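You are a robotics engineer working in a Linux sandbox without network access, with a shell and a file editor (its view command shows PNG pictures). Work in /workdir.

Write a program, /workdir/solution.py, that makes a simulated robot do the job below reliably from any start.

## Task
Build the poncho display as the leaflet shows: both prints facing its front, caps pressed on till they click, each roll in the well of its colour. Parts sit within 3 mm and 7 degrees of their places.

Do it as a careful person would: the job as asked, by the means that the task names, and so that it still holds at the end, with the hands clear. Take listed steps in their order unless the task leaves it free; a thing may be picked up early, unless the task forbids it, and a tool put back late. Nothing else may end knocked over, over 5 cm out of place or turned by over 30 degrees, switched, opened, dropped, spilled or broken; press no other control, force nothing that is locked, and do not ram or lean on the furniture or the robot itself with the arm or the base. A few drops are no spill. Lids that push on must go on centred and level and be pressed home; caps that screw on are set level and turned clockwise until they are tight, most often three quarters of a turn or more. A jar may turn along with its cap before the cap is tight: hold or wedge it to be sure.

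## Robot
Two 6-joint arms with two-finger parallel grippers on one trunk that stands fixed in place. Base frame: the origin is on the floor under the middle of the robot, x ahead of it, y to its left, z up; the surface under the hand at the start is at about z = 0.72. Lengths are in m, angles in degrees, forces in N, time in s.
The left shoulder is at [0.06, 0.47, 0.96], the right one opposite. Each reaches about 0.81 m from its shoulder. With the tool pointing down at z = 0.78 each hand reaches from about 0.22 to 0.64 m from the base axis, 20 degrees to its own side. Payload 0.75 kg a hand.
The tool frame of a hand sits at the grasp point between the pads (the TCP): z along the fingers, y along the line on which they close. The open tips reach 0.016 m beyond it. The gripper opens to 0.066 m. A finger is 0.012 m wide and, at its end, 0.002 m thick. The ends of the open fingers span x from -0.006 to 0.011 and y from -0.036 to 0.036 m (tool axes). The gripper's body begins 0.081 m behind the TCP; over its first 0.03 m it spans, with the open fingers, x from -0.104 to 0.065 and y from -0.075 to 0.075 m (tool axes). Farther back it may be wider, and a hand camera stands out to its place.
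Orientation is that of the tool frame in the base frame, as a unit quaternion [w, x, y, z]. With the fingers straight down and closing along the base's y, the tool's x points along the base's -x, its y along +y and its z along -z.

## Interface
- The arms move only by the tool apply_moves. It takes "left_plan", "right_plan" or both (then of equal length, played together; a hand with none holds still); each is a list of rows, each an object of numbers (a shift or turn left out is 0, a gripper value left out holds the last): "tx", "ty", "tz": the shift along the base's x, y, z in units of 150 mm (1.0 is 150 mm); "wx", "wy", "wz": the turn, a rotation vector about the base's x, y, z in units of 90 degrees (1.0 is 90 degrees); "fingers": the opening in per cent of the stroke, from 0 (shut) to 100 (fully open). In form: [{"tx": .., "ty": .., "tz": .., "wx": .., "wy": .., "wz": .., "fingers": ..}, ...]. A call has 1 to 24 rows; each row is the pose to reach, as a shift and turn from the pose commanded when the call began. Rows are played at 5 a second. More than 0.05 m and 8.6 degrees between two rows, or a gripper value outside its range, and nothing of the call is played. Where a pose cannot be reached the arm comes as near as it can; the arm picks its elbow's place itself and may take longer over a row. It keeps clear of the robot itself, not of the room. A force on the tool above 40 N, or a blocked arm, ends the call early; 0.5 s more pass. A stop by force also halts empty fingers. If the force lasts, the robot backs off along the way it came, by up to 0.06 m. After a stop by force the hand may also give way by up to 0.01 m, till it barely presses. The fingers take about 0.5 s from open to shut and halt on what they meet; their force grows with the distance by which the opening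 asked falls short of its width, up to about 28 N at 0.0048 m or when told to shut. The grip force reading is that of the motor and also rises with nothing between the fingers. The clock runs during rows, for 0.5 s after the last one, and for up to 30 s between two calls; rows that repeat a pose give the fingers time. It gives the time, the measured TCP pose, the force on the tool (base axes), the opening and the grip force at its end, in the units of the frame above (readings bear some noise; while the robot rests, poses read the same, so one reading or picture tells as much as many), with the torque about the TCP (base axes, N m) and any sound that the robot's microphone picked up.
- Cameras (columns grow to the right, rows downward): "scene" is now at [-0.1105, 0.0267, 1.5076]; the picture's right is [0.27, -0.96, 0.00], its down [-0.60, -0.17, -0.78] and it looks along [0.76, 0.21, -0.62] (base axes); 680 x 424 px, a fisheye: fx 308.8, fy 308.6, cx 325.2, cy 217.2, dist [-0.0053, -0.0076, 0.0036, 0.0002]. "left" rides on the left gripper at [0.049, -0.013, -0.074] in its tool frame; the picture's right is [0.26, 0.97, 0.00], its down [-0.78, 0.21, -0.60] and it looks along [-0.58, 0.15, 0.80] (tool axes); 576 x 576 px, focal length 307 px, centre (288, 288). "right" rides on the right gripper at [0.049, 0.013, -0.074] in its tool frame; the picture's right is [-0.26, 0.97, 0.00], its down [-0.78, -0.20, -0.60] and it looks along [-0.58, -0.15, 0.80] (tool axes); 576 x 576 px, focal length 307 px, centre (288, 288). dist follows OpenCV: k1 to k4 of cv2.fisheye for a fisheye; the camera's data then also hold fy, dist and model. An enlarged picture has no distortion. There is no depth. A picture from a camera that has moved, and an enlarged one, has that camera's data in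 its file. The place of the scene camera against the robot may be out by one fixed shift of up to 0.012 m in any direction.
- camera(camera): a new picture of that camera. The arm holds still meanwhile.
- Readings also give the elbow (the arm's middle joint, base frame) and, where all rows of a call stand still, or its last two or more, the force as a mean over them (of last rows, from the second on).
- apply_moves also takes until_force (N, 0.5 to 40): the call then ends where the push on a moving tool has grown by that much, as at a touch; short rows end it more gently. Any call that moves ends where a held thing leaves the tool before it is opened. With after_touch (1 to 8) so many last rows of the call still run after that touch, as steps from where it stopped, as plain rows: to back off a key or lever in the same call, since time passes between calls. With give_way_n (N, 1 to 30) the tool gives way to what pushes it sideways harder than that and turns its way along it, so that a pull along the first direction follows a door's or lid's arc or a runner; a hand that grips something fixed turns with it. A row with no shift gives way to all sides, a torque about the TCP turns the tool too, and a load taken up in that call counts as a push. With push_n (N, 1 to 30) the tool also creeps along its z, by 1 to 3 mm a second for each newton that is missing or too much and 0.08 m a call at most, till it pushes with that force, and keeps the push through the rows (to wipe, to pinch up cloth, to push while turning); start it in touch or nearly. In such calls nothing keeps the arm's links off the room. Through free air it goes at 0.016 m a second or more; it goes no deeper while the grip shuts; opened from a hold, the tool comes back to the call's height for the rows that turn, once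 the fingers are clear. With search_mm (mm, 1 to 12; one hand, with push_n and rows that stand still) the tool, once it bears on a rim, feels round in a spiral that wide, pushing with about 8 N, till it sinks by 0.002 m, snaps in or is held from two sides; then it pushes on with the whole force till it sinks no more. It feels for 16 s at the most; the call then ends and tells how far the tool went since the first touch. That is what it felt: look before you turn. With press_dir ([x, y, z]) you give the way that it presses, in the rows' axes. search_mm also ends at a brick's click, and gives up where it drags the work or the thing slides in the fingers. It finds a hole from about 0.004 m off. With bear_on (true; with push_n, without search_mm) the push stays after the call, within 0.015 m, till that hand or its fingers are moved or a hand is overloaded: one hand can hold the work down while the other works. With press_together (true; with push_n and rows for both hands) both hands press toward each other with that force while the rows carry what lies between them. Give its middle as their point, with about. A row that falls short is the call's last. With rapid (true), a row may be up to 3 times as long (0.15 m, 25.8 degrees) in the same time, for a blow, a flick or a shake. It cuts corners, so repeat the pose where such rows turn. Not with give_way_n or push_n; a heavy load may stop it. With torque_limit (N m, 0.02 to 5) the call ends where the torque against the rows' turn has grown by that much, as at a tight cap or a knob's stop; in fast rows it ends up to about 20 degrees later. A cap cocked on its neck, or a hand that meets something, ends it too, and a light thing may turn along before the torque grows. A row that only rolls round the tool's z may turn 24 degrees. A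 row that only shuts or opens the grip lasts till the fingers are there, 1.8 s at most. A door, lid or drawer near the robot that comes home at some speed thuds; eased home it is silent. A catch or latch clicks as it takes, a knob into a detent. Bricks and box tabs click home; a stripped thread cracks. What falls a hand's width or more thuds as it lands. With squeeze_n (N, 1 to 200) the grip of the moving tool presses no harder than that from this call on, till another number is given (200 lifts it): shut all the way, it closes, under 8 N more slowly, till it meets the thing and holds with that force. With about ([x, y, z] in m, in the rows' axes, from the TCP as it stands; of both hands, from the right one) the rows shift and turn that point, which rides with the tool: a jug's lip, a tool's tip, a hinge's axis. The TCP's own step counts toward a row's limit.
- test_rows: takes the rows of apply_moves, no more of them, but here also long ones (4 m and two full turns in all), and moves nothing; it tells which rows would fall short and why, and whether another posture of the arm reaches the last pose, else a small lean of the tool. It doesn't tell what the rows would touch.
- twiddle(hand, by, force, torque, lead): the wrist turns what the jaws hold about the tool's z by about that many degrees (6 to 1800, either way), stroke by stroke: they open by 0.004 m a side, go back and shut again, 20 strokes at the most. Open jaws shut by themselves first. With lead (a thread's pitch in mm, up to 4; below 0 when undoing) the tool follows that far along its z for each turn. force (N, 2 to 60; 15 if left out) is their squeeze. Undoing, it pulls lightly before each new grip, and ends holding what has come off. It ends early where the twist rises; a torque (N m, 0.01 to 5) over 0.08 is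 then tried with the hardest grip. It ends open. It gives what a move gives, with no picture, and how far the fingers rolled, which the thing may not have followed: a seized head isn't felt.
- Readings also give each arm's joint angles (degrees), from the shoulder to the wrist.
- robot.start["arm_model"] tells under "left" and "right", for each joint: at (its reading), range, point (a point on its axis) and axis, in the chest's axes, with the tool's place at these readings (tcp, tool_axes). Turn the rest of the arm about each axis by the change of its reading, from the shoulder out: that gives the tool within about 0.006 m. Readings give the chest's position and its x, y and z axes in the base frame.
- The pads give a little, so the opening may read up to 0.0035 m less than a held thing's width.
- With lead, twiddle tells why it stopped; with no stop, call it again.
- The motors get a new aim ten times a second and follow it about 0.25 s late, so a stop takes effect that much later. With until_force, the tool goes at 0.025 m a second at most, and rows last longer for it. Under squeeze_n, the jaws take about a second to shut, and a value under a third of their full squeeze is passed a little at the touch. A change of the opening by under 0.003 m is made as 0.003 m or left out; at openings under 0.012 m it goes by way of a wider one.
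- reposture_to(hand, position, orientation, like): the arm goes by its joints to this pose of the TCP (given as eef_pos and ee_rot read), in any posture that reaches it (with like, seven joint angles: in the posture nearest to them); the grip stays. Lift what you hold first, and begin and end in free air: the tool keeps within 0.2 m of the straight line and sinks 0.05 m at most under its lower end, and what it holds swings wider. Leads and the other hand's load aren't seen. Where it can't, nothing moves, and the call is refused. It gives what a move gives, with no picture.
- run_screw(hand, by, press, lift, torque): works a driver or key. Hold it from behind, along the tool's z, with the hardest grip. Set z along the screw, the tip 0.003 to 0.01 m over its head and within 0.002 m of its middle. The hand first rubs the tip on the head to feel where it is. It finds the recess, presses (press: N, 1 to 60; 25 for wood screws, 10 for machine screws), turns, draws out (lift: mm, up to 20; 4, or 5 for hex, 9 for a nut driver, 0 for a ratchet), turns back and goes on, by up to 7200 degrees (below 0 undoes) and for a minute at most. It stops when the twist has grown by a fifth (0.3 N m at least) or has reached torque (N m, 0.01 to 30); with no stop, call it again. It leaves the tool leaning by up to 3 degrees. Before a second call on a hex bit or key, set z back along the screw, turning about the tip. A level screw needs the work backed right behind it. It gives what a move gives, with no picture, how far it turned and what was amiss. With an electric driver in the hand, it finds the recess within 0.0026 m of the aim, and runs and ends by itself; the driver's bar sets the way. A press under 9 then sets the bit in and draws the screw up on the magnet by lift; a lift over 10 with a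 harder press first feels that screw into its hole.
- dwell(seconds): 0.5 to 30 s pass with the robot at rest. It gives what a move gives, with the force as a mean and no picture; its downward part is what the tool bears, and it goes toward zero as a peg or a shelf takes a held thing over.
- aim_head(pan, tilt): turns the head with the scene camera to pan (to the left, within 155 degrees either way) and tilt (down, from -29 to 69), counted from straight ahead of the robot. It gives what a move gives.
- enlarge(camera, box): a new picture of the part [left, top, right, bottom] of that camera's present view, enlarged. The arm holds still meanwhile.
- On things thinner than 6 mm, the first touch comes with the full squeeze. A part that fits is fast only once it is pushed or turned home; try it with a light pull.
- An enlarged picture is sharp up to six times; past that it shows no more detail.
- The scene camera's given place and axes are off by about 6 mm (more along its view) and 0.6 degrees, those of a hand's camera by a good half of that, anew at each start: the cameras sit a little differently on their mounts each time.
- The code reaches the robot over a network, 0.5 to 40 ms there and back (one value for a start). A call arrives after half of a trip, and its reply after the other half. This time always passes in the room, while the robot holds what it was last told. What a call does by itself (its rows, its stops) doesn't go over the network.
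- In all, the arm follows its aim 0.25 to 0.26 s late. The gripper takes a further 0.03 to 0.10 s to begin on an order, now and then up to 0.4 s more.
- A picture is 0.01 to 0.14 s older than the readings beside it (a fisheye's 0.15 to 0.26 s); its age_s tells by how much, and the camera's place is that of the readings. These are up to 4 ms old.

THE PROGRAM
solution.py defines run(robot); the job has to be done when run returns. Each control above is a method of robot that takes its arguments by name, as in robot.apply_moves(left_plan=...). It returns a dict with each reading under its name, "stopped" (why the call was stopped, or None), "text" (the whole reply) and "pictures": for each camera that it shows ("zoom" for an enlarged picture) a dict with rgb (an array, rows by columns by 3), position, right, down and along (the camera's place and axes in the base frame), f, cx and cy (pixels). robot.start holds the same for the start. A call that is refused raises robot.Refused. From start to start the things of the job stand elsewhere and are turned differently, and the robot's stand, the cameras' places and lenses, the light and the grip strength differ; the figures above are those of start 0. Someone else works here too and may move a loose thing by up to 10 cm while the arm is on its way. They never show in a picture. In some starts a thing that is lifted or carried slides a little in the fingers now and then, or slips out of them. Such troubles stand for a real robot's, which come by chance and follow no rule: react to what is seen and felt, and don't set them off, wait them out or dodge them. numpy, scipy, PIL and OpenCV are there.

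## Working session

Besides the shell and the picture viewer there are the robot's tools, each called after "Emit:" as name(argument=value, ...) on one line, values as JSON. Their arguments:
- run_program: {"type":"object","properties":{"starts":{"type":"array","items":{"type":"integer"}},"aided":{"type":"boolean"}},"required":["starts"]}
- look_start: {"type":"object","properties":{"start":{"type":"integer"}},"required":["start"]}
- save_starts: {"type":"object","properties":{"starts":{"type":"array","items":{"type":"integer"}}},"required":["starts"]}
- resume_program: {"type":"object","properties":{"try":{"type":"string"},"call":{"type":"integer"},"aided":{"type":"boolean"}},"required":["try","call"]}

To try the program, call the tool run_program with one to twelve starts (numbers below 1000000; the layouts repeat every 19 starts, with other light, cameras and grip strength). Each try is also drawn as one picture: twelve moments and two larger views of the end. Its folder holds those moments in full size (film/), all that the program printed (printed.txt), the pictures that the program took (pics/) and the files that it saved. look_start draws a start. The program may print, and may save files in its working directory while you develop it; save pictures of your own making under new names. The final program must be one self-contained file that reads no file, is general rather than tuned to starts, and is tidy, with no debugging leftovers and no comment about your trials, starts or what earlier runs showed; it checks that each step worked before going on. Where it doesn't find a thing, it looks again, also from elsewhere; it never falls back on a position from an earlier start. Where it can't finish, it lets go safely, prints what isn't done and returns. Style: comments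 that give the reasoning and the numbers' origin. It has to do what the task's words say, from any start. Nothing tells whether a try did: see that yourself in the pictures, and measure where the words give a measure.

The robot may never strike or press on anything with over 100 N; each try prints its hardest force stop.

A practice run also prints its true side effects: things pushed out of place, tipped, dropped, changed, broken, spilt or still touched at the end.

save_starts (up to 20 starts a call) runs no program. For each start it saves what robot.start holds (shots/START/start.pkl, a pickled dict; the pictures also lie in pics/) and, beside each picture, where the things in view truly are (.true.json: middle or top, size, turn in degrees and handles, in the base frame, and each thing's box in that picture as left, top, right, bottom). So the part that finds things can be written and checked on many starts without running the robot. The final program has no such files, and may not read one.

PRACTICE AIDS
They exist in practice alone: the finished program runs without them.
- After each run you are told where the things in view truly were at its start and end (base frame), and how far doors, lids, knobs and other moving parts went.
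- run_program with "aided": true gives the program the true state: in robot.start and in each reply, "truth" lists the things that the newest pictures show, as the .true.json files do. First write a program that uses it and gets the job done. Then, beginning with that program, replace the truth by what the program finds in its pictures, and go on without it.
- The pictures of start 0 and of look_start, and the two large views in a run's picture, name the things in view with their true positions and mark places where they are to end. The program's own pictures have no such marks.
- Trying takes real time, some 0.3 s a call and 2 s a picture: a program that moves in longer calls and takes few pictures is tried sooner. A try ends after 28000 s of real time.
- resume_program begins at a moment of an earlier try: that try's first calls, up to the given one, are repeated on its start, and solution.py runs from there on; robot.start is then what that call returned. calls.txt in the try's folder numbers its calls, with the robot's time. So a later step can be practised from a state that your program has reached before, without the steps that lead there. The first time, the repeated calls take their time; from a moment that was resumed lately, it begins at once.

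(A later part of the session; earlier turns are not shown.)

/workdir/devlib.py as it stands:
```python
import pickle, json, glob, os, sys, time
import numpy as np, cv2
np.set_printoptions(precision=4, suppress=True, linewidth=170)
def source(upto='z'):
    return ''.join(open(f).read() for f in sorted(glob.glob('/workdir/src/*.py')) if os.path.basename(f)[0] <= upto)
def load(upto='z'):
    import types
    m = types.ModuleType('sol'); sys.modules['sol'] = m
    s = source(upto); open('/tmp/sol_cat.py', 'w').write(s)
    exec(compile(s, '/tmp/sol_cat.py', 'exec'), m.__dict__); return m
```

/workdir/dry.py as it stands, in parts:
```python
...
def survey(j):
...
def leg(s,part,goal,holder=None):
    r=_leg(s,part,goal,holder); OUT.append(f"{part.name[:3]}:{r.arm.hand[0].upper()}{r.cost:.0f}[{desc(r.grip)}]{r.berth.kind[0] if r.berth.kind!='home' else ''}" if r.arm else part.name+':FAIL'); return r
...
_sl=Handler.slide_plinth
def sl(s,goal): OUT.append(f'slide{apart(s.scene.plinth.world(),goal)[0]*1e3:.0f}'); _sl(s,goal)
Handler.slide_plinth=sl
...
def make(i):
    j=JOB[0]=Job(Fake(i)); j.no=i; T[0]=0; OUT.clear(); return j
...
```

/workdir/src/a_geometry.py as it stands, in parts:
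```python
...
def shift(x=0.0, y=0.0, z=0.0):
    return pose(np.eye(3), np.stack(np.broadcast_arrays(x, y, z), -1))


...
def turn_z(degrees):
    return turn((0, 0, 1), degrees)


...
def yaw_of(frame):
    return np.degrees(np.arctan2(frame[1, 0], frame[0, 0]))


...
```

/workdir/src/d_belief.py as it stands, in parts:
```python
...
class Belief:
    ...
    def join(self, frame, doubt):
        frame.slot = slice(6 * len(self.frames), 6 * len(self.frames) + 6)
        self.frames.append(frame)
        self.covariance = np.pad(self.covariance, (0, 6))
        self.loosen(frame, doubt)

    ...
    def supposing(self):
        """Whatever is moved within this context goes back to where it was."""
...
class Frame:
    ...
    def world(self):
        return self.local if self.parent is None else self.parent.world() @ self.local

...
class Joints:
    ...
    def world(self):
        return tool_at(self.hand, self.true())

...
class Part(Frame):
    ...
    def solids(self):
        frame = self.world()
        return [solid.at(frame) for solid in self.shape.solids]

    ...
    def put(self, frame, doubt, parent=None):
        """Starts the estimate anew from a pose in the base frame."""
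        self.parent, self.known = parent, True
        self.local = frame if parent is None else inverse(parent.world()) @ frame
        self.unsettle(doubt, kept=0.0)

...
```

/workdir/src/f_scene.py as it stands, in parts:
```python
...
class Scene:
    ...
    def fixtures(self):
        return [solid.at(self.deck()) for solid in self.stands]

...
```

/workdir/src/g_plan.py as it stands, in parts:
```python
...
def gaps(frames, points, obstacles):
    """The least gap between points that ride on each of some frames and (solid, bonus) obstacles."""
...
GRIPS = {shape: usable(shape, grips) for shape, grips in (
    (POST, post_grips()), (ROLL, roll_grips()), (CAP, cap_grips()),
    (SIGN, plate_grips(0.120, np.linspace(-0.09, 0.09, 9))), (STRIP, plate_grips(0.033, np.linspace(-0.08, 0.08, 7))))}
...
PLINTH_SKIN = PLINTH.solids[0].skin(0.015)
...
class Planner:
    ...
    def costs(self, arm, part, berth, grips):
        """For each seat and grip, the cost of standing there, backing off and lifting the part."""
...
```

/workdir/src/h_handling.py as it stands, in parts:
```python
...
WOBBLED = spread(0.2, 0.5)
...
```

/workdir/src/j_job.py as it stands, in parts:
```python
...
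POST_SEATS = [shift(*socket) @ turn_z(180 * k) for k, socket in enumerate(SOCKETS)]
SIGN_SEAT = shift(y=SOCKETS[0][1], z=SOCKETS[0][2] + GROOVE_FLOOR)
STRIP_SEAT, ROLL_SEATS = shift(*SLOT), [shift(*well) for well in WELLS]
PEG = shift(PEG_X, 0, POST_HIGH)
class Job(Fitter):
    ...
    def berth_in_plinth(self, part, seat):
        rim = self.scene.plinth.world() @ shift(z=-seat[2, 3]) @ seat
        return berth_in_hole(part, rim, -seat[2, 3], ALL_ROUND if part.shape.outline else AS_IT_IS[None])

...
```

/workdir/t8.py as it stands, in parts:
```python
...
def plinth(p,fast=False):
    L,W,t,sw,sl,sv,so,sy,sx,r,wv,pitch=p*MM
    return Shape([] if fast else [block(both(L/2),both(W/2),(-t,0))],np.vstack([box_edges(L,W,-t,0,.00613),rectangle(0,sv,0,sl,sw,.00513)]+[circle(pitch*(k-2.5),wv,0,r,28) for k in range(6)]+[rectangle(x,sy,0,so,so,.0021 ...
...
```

```bash
cd /workdir && sed -i "s/def sl(s,goal): OUT.append(f'slide{apart(s.scene.plinth.world(),goal)\[0\]\*1e3:.0f}'); _sl(s,goal)/def sl(s,goal): p=s.scene.plinth.world(); _sl(s,goal); q=s.scene.plinth.world(); OUT.append(f'slide{apart(p,q)[0]*1e3:.0f}->({q[0,3]:.3f},{q[1,3]:.3f})')/" dry.py && export OMP_NUM_THREADS=1 OPENBLAS_NUM_THREADS=1 && (timeout 560 python3 dry.py 14 0 2 3 6 11 17 7 18 > /tmp/d1.txt 2>&1 & timeout 560 python3 dry.py 1 4 5 8 9 10 12 13 15 16 > /tmp/d2.txt 2>&1; wait); cat /tmp/d1.txt /tmp/d2.txt | grep -v "^The display is built" | sed 's/\[[^]]*\]//g' | cut -c1-330
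```

```text
place_plinth: no hand reaches the plinth
place_plinth: no hand reaches the plinth
place_plinth: no hand reaches the plinth
place_plinth: no hand reaches the plinth
place_plinth: no hand reaches the plinth
fit_roll: no hand can bring the yellow roll to its place
fit_roll: no hand can bring the yellow roll to its place
fit_roll: no hand can bring the yellow roll to its place
fit_roll: no hand can bring the yellow roll to its place
fit_roll: no hand can bring the yellow roll to its place
fit_roll: no hand can bring the yellow roll to its place
fit_roll: no hand can bring the green roll to its place
fit_roll: no hand can bring the green roll to its place
fit_roll: no hand can bring the green roll to its place
fit_roll: no hand can bring the green roll to its place
fit_roll: no hand can bring the green roll to its place
fit_roll: no hand can bring the green roll to its place
fit_roll: no hand can bring the blue roll to its place
fit_roll: no hand can bring the blue roll to its place
fit_roll: no hand can bring the blue roll to its place
fit_roll: no hand can bring the blue roll to its place
fit_roll: no hand can bring the blue roll to its place
fit_roll: no hand can bring the blue roll to its place
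fit_roll: no hand can bring the purple roll to its place
fit_roll: no hand can bring the purple roll to its place
fit_roll: no hand can bring the purple roll to its place
fit_roll: no hand can bring the purple roll to its place
fit_roll: no hand can bring the purple roll to its place
fit_roll: no hand can bring the purple roll to its place
fit_roll: no hand can bring the yellow roll to its place
fit_roll: no hand can bring the yellow roll to its place
fit_roll: no hand can bring the yellow roll to its place
fit_roll: no hand can bring the yellow roll to its place
fit_roll: no hand can bring the yellow roll to its place
fit_roll: no hand can bring the yellow roll to its place
fit_roll: no hand can bring the green roll to its place
fit_roll: no hand can bring the green roll to its place
fit_roll: no hand can bring the green roll to its place
fit_roll: no hand can bring the green roll to its place
fit_roll: no hand can bring the green roll to its place
fit_roll: no hand can bring the green roll to its place
fit_roll: no hand can bring the blue roll to its place
fit_roll: no hand can bring the blue roll to its place
fit_roll: no hand can bring the blue roll to its place
fit_roll: no hand can bring the blue roll to its place
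fit_roll: no hand can bring the blue roll to its place
fit_roll: no hand can bring the blue roll to its place
fit_roll: no hand can bring the purple roll to its place
fit_roll: no hand can bring the purple roll to its place
fit_roll: no hand can bring the purple roll to its place
fit_roll: no hand can bring the purple roll to its place
fit_roll: no hand can bring the purple roll to its place
fit_roll: no hand can bring the purple roll to its place
Not in place: yellow roll, green roll, blue roll, purple roll
14 sim 582s cpu 42s str:R10s strip:FAIL strip:FAIL strip:FAIL strip:FAIL strip:FAIL strip:FAIL strip:FAIL strip:FAIL strip:FAIL strip:FAIL strip:FAIL strip:FAIL str:L29s str:L22s str:L22s str:L21s str:L22s strip:FAIL strip:FAIL strip:FAIL strip:FAIL strip:FAIL strip:FAIL strip:FAIL strip:FAIL strip:FAIL strip:FAIL strip:FAIL str
0 sim 718s cpu 48s str:R8s strip:FAIL strip:FAIL strip:FAIL strip:FAIL strip:FAIL strip:FAIL strip:FAIL strip:FAIL strip:FAIL str:R8s str:R8s str:R9s str:R8s str:R9s str:R9s str:R8s str:R9s str:R10s str:R8s str:R9s str:R10s str:R11s str:R10s str:R13s str:R11s str:R10s str:R18s str:L29s str:R12s str:R29s strip:FAIL str:R19s slide
2 sim 624s cpu 47s str:R8s str:R7s str:R8s str:R7s str:L6 str:R9s strip:FAIL str:R7s str:L6 str:R8s strip:FAIL str:L5 strip:FAIL str:R7s str:R8s str:L6 strip:FAIL str:L5 str:R9s strip:FAIL strip:FAIL str:R8s strip:FAIL str:L7 str:R9s strip:FAIL strip:FAIL str:R8s str:R9s str:R9s strip:FAIL str:L9s str:R9s str:L10s str:R10s str:L
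3 sim 726s cpu 48s str:R12s strip:FAIL strip:FAIL strip:FAIL strip:FAIL strip:FAIL str:R11s strip:FAIL strip:FAIL str:R11s strip:FAIL str:R12s str:R10s str:R10s str:L9 str:R11s str:R11s str:R11s str:R12s str:L14s str:L15s str:R12s str:L16s str:L17s str:L15s strip:FAIL str:L20s str:L26s str:L19s str:L20s strip:FAIL strip:FAIL str
6 sim 620s cpu 43s str:L9s str:R7s str:R7s str:R9s str:R8s strip:FAIL str:R8s str:L7 str:L8 str:L6 strip:FAIL str:R8s strip:FAIL str:R8s strip:FAIL str:L8 str:L6 str:L6 strip:FAIL str:R8s strip:FAIL str:R9s strip:FAIL str:R8s strip:FAIL str:L8 str:R9s str:R9s str:R10s str:L9s str:R10s str:R9s str:R10s str:L11s slide66->(0.430,0.
11 sim 665s cpu 47s str:R10s strip:FAIL strip:FAIL strip:FAIL strip:FAIL strip:FAIL strip:FAIL strip:FAIL strip:FAIL str:R8s str:R9s str:R8s str:R11s str:R9s str:R9s str:R10s str:R8s str:R10s str:R10s str:R10s str:R9s str:R12s str:R11s str:R15s str:R11s str:R11s str:R18s str:L23s str:R23s str:R13s str:L31s str:L33s strip:FAIL sl
17 sim 669s cpu 43s str:L9s str:R7s str:R7s str:R7s str:R8s str:R7s str:R8s str:R7s str:R9s str:L7 str:R7 str:R8s str:R8s str:R8s str:L5 strip:FAIL strip:FAIL str:R8s str:R8s strip:FAIL strip:FAIL str:R8s str:R7s strip:FAIL strip:FAIL str:R8s str:R9s strip:FAIL str:R8s str:R9s str:L11s slide82->(0.418,0.035) str:L5 str:R7s str:R
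7 sim 602s cpu 22s str:L1 str:L2 str:L1 str:L1 str:L2 str:L1 str:L1 str:L1 str:L2 str:L1 str:L1 str:L1 str:L2 slide59->(0.445,0.073) str:L1 str:L2 str:L1 str:L1 str:L2 str:L1 pos:R4r pos:L0 pos:R1 sig:R5 cap:R6r cap:L1 cap:R2 str:L1 red:L0 ora:L0 yel:L0 gre:L0 blu:L0 pur:L0 pur:L0 blu:L2 gre:L2 yel:L2 ora:L2 red:L1
18 sim 674s cpu 25s str:R2 str:R2 str:R2 str:R2 str:R2 str:R1 str:R2 str:R1 str:R2 str:R2 slide50->(0.549,-0.076) str:R2 str:R2 str:R2 str:R2 str:R2 str:R1 str:R2 str:R1 str:R2 str:R2 slide56->(0.493,-0.075) str:R2 str:R2 str:R2 str:R2 pos:R5r pos:L0 pos:R0 sig:R3 cap:R7 cap:R1 str:R2 red:L0 ora:L0 yel:L1 gre:L2 blu:L4r pur:L4r 
1 sim 597s cpu 30s str:L2 str:L3 str:L2 str:L2 str:L2 str:L2 str:L2 str:L1 str:L2 str:L2 str:L1 str:L2 str:L2 str:L2 str:L1 str:L2 slide69->(0.455,0.024) str:L2 str:L3 str:L2 str:L2 str:L2 str:L2 str:L2 str:L1 str:L2 str:L2 pos:R4r pos:L0 pos:R1 sig:R3 cap:R8r cap:L3 cap:R1 str:L2 red:L0 ora:L0 yel:L0 gre:L0 blu:L0 pur:L1 pur:L1
4 sim 622s cpu 26s str:R2 str:R4 str:R3 str:R3 str:R3 str:R2 str:R2 str:R2 str:R2 str:R2 str:R2 str:R2 str:R2 str:R2 slide57->(0.498,-0.007) str:R2 str:R4 str:R3 str:R3 str:R3 str:R2 str:R2 str:R2 str:R2 str:R2 str:R2 str:R2 pos:R5r pos:L0 pos:R0 sig:R5 cap:R10r cap:L2 cap:R2 str:R2 red:L0 ora:L0 yel:L0 gre:L0 blu:L1 pur:L4r pur
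5 sim 561s cpu 27s str:R2 str:R2 str:L2 str:R2 str:R2 str:L2 str:L2 str:R2 str:L2 str:R2 str:R1 str:R2 str:R1 str:L2 str:L2 str:R2 str:L2 str:L1 str:R1 str:L2 str:R2 str:L1 str:R1 str:R2 str:R2 str:R2 str:R2 str:L2 str:R2 str:L2 str:R2 str:L2 pos:R4r pos:L0 pos:R0 sig:R2 cap:R7r cap:L1 cap:R1 str:R2 red:L0 ora:L0 yel:L0 gre:L0 b
8 sim 625s cpu 27s str:R2 str:L4 str:L4 str:L3 str:L3 str:R2 str:R2 str:R2 str:R2 str:R2 str:R2 str:L2 str:R2 str:R2 slide54->(0.500,-0.010) str:R2 str:L4 str:L4 str:L3 str:L3 str:R2 str:R2 str:R2 str:R2 str:R2 str:R2 str:L2 pos:R5r pos:L0 pos:R1 sig:R5 cap:R12r cap:L6 cap:R2 str:R2 red:L0 ora:L0 yel:L0 gre:L0 blu:L2 pur:L4r pur
9 sim 575s cpu 26s str:L2 str:L2 str:R2 str:L2 str:R2 str:L2 str:L2 str:L1 str:L2 str:L1 str:L2 str:R2 str:L2 str:L1 str:L1 str:L1 str:L2 str:L1 str:L1 str:L2 str:L2 str:L2 str:R2 str:L1 str:L2 str:L2 str:L2 str:L2 str:L2 str:L2 str:L2 pos:R4r pos:L0 pos:R0 sig:R3 cap:R7r cap:L2 cap:R1 str:L2 red:L0 ora:L0 yel:L0 gre:L0 blu:L0 p
10 sim 555s cpu 27s str:L1 str:L1 str:L2 str:L1 str:L1 str:L1 str:L2 str:L1 str:L1 str:L2 str:L1 str:L1 str:L1 str:L1 str:L2 str:L2 str:L1 str:L1 str:L1 str:L2 str:L2 str:L1 str:L1 pos:R4r pos:L0 pos:R0 sig:R3 cap:R7r cap:L2 cap:R1 str:L1 red:L0 ora:L0 yel:L0 gre:L0 blu:L0 pur:L0 pur:L0 blu:L2 gre:L2 yel:L2 ora:L3 red:L2
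/tmp/sol_cat.py:979: RuntimeWarning: divide by zero encountered in scalar divide
  return np.linalg.norm(lag), force * min(1, 12 / np.linalg.norm(force))
12 sim 609s cpu 27s str:R2 str:R3 str:R2 str:R2 str:R2 str:R2 str:R2 str:R1 str:R2 str:R2 str:R2 str:R1 str:R2 str:R2 str:R1 str:R2 str:R2 str:R2 str:R2 slide102->(0.446,-0.017) str:R2 str:R3 str:R2 str:R2 str:R2 str:R2 str:R2 str:R1 str:R2 str:R2 str:R2 str:R1 str:R2 pos:R4r pos:L0 pos:R0 sig:R2 cap:R8r cap:L1 cap:R1 str:R2 red
13 sim 601s cpu 29s str:R2 str:L2 str:L2 str:R2 str:R2 str:L2 str:L2 str:R2 str:L2 str:R2 str:R1 str:R2 str:R1 str:L2 str:L2 str:L2 str:L1 str:R2 str:R2 str:L2 str:R2 str:L2 str:R2 str:R2 str:R2 str:L2 str:R2 str:L2 str:R2 str:R2 str:L2 slide33->(0.429,-0.030) str:R1 str:L2 str:L2 str:R2 str:R2 str:L2 str:L2 str:R2 str:L2 str:R2
15 sim 615s cpu 30s str:R2 str:R2 str:L2 str:R2 str:R2 str:R2 str:L2 str:L2 str:R2 str:R1 str:R1 str:R2 str:R1 str:L2 str:R2 str:L2 str:L1 str:R2 str:R1 str:R2 str:R1 str:R2 str:R2 str:L2 str:R2 str:L2 str:R2 str:R2 str:R2 slide50->(0.415,-0.017) str:R1 str:R2 str:L2 str:R2 str:R2 str:R2 str:L2 str:L2 str:R2 str:R1 str:R1 str:R2
16 sim 596s cpu 26s str:L2 str:L3 str:L3 str:L3 str:L2 str:L2 str:L2 str:L2 str:L2 str:R2 str:L2 str:L2 str:L2 str:R2 str:L2 str:L2 str:L2 str:L2 str:R2 slide46->(0.459,0.028) str:L2 str:L3 str:L3 str:L3 str:L2 str:L2 str:L2 str:L2 str:L2 str:R2 str:L2 str:L2 str:L2 str:R2 pos:R4r pos:L0 pos:R0 sig:R4 cap:R10r cap:L5 cap:R1 str:
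```

```bash
cd /workdir && cat > a10.py <<'EOF'
from dry import *
Planner.leg=_leg if False else __import__('dry')._leg
i=int(sys.argv[1]); j=make(i); j.survey(); sc=j.scene; pl=j.planner; j.rolls=sc.rolls
now=sc.plinth.world(); print('now',now[:2,3],yaw_of(now),'board',sc.board.world()[:2,3],'strip',sc.strip.world()[:2,3],'sign',sc.sign.world()[:2,3])
loose=[s for p in sc.parts[1:] for s in p.solids()]; obs=[(s,0) for s in loose+sc.fixtures()]
def goalcost(part,berth):
    g,l=GRIPS[part.shape]; return min((pl.costs(a,part,berth,g).min(0)+l).min() for a in sc.arms)
for yaw in map(float,sys.argv[2].split(',')):
  for x in np.arange(.50,.561,.015):
    row=[]
    for y in (0.0,0.025,0.05,0.075):
        place=shift(x,y,now[2,3])@turn_z(yaw)
        if gaps(place[None],PLINTH_SKIN,obs)[0]<.010: row.append('      blocked       '); continue
        with sc.belief.supposing():
            sc.plinth.local=place
            for part, seat in zip([sc.sign, *sc.posts, *sc.caps], [SIGN_SEAT, *POST_SEATS, *POST_SEATS @ PEG]): part.put(place @ seat, WOBBLED)
            s=pl.leg(sc.strip,j.berth_in_plinth(sc.strip,STRIP_SEAT)).cost
            sc.strip.put(place@STRIP_SEAT,WOBBLED)
            r=[goalcost(sc.rolls[k],j.berth_in_plinth(sc.rolls[k],ROLL_SEATS[k])) for k in (1,2,3,4)]
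        row.append(f's{s:3.0f} r'+''.join(f'{c:4.0f}' for c in r))
    print(f'yaw{yaw:4.0f} x{x:.3f}',' | '.join(row),flush=True)
EOF
export OMP_NUM_THREADS=1 OPENBLAS_NUM_THREADS=1; (python3 a10.py 14 70,80,90 > /tmp/d1.txt 2>&1 & python3 a10.py 14 75,85,100 > /tmp/d2.txt 2>&1; wait); cat /tmp/d1.txt /tmp/d2.txt
```

```text
now [0.567 0.033] 70.0 board [0.504 0.048] strip [0.389 0.048] sign [ 0.509 -0.172]
yaw  70 x0.500       blocked        |       blocked        |       blocked        |       blocked       
yaw  70 x0.515       blocked        |       blocked        |       blocked        |       blocked       
yaw  70 x0.530       blocked        | sinf r   1   9  13  12 | sinf r   2 inf   9  10 |       blocked       
yaw  70 x0.545       blocked        | s 12 r   2 inf inf inf | s 15 r   4 inf inf  12 | sinf r   6 inf   8  11
yaw  70 x0.560       blocked        |       blocked        | s 11 r   6 inf inf inf | s 14 r   7 inf inf  12
yaw  80 x0.500       blocked        |       blocked        |       blocked        |       blocked       
yaw  80 x0.515       blocked        | sinf r   3 inf  10   8 | sinf r   6 inf   7   8 | s 28 r   7   9   6   4
yaw  80 x0.530       blocked        | s 14 r   6 inf inf   9 | s 17 r   7 inf   9   8 | sinf r   9 inf   7   8
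yaw  80 x0.545       blocked        |       blocked        | s 18 r  10 inf inf  10 | sinf r  21 inf   8   9
yaw  80 x0.560       blocked        |       blocked        | sinf r  24 inf inf  12 | sinf r inf inf inf  10
yaw  90 x0.500       blocked        | sinf r   7  12   8   4 | sinf r  11   8   5   3 | sinf r  12   8   3   2
yaw  90 x0.515       blocked        | sinf r  10 inf  10   7 | sinf r inf  12   7   6 | sinf r inf  10   6   3
yaw  90 x0.530       blocked        | s 23 r inf inf inf   7 | s 21 r inf inf   9   6 | s 21 r inf  12   7   4
yaw  90 x0.545       blocked        | sinf r inf inf inf   8 | sinf r inf inf inf   7 | sinf r inf inf   8   6
yaw  90 x0.560       blocked        | sinf r inf inf inf  10 | sinf r inf inf inf   8 | sinf r inf inf  10   7
now [0.567 0.033] 70.0 board [0.504 0.048] strip [0.389 0.048] sign [ 0.509 -0.172]
yaw  75 x0.500       blocked        |       blocked        |       blocked        |       blocked       
yaw  75 x0.515       blocked        | sinf r   1  13  11  10 |       blocked        |       blocked       
yaw  75 x0.530       blocked        | s 15 r   3 inf inf  11 | sinf r   5 inf   9  10 | sinf r   6 inf   7   9
yaw  75 x0.545       blocked        | s 10 r   5 inf inf inf | s 13 r   6 inf inf  11 | s 17 r   7 inf   8  10
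yaw  75 x0.560       blocked        |       blocked        | s 14 r   7 inf inf inf | s 31 r  11 inf inf  11
yaw  85 x0.500       blocked        | sinf r   5 inf   8   6 | sinf r   6  12   6   4 |       blocked       
yaw  85 x0.515       blocked        | sinf r   6 inf  10   7 | s 26 r   7 inf   7   7 | sinf r  14   9   6   4
yaw  85 x0.530       blocked        |       blocked        | s 33 r  15 inf   9   7 | s 24 r inf inf   7   7
yaw  85 x0.545       blocked        |       blocked        | sinf r inf inf inf   8 | sinf r inf inf   8   7
yaw  85 x0.560       blocked        |       blocked        | sinf r inf inf inf   9 | sinf r inf inf  10   8
yaw 100 x0.500       blocked        |       blocked        |       blocked        |       blocked       
yaw 100 x0.515       blocked        | sinf r inf   7   4   1 | sinf r inf   6   2   1 | sinf r  10   6   1   1
yaw 100 x0.530       blocked        | sinf r inf  13   8   2 | sinf r inf   8   5   2 | sinf r inf   7   3   1
yaw 100 x0.545       blocked        | sinf r inf inf  10   5 | sinf r inf  13   8   3 | sinf r inf   8   7   2
yaw 100 x0.560       blocked        | s 18 r inf inf inf   7 | s 20 r inf inf  10   7 | s 20 r inf  14   9   4
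```

```bash
cd /workdir; ls; wc -l src/*; cat build.sh; cat /tmp/ed.py; cat dry.py
```

```text
__pycache__
a1.py
a10.py
a2.py
a5.py
a6.py
a7.py
a8.py
a9.py
build.sh
cal.pkl
ck.py
col.py
dev.py
devlib.py
dry.py
e1.py
e2.py
e3.py
e4.py
e5.py
explib.py
fake.py
kin.py
lg.sh
mont.py
pics
plot.py
rect.py
rep.py
runs
shots
solution.py
src
src_013
src_014
start0
t1.py
t10.py
t11.py
t2.py
t3.py
t4.py
t5.py
t6.py
t7.py
t8.py
t9.py
use.sh
vis0.py
x1.py
x2.py
x3.py
   269 src/a_geometry.py
   142 src/b_shapes.py
   241 src/c_vision.py
   152 src/d_belief.py
   175 src/e_arm.py
   261 src/f_scene.py
   358 src/g_plan.py
   334 src/h_handling.py
   224 src/i_fitting.py
   216 src/j_job.py
  2372 total
#!/bin/sh
# build.sh            -> final program;   build.sh X.py -> with dev hooks and experiment X.py
cd /workdir
if [ -z "$1" ]; then cat src/*.py > solution.py; else cat src/*.py dev.py "$1" > solution.py; fi
python3 -m py_compile solution.py && wc -l solution.py
import sys
def sub(f, old, new, count=1):
    p=f'/workdir/src/{f}'; import glob; p=glob.glob(p+'*')[0]
    s=open(p).read()
    assert s.count(old)>=1, (f, old[:60])
    assert count==0 or s.count(old)==count, (f, s.count(old), old[:60])
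    open(p,'w').write(s.replace(old,new))
def between_(f, start, end, new):
    import glob; p=glob.glob(f'/workdir/src/{f}*')[0]; s=open(p).read()
    assert s.count(start)==1,(f,start,s.count(start))
    a=s.index(start); b=s.index(end,a) if end else len(s)
    open(p,'w').write(s[:a]+new+s[b:])
"""Dry run: perfect arms and eyes, no contact. usage: dry.py start[:drop=name,x,y,yaw,kind] ..."""
from devlib import *
S=load('z'); globals().update({k:v for k,v in S.__dict__.items() if not k.startswith('__')})
class Fake:
    class Refused(Exception): pass
    def __init__(s,i): s.start=pickle.load(open(f'/workdir/shots/{i}/start.pkl','rb'))
S.lead=lambda *a: np.zeros(6)
T=[0]; JOB=[None]; OUT=[]
def play(s,commands,opening=None):
    T[0]+=len(commands)*.2+.5
    s.joints.reading=joints_for(s.hand,np.array(commands[-1]))[0]; s.command=commands[-1]
    if opening is not None:
        s.width=min(opening,STROKE)
        for p in s_parts():
            if p.shape in GRIPS and min(sol.gap(s.tool.world()[None,:3,3]+.008*s.tool.world()[None,:3,2])[0] for sol in p.solids())<.003 and opening==0: s.width=p.shape.width-.001
def s_parts(): return JOB[0].scene.parts
Arm.play=play
def reset(s,j): s.joints.reading=j.copy(); s.command=tool_at(s.hand,j)
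Arm.reset=reset
_run=Arm.run
def run_(s,rows,opening=None,forces=None):
    if forces is not None and forces[-1][2]<-8: s.heard+='heard: snap'
    return _run(s,rows,opening,forces)
Arm.run=run_
class V:
    def __init__(s,eye): s.eye=eye
def view(s,points,arm=None): T[0]+=.3; assert points.shape[1]==3; return V(arm.eye if arm else s.eye)
Scene.view=view; Scene.overview=view; Scene.in_sight=lambda *a:100
Scene.fit=lambda s,v,p,d=None: Match(inverse(v.eye.world())@p.world(),100,.9,np.eye(6)*1e6,np.zeros(6))
Scene.well_colours=lambda s:s.rolls
def survey(j):
    sc=j.scene; tr=json.load(open(f'/workdir/shots/{j.no}/pics/000_scene.true.json'))['things']
    def T(t,z=0): return shift(*t['centre'][:2],BOARD_TOP+z)@turn_z(t['yaw'])
    def get(n): return [t for t in tr if n in t['name']]
    sc.eye=Frame(sc.belief,shift(-.1,0,1.5),spread(8,.6))
    sc.board.put(T(get('board')[0]),STANDING); sc.plinth.put(T(get('plinth')[0],.04),STANDING)
    for p,t in zip([sc.sign,sc.strip,*sc.posts,*sc.caps,*sc.rolls],get('sign')+get('strip')+get('post')+get('cap')+[get(c+' poncho')[0] for c in ROLL_COLOURS]):
        p.put(T(t),STANDING); sc.stands+=[s.at(inverse(sc.board.world())@p.world()) for s in p.shape.stand]
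    for a in sc.arms: a.reset(PARKED)
Job.survey=survey
def desc(g): return f"x{g[0,3]*1e3:.0f} z{g[2,3]*1e3:.0f} l{np.degrees(np.arccos(np.clip(-g[2,2],-1,1))):.0f}{'r' if g[2,0]>1e-6 else ''}"
_leg=Planner.leg
def leg(s,part,goal,holder=None):
    r=_leg(s,part,goal,holder); OUT.append(f"{part.name[:3]}:{r.arm.hand[0].upper()}{r.cost:.0f}[{desc(r.grip)}]{r.berth.kind[0] if r.berth.kind!='home' else ''}" if r.arm else part.name+':FAIL'); return r
Planner.leg=leg
_sl=Handler.slide_plinth
def sl(s,goal): p=s.scene.plinth.world(); _sl(s,goal); q=s.scene.plinth.world(); OUT.append(f'slide{apart(p,q)[0]*1e3:.0f}->({q[0,3]:.3f},{q[1,3]:.3f})')
Handler.slide_plinth=sl
_back=Handler.back_out
def back(s):
    import traceback; e=sys.exc_info()[1]
    if not isinstance(e,Trouble): traceback.print_exc()
    _back(s)
Handler.back_out=back
def make(i):
    j=JOB[0]=Job(Fake(i)); j.no=i; T[0]=0; OUT.clear(); return j
if __name__=='__main__':
    for i in map(int,sys.argv[1:]):
        t=time.process_time(); j=make(i); j.build(); print(i,f'sim {T[0]:.0f}s cpu {time.process_time()-t:.0f}s',' '.join(OUT),flush=True)
```

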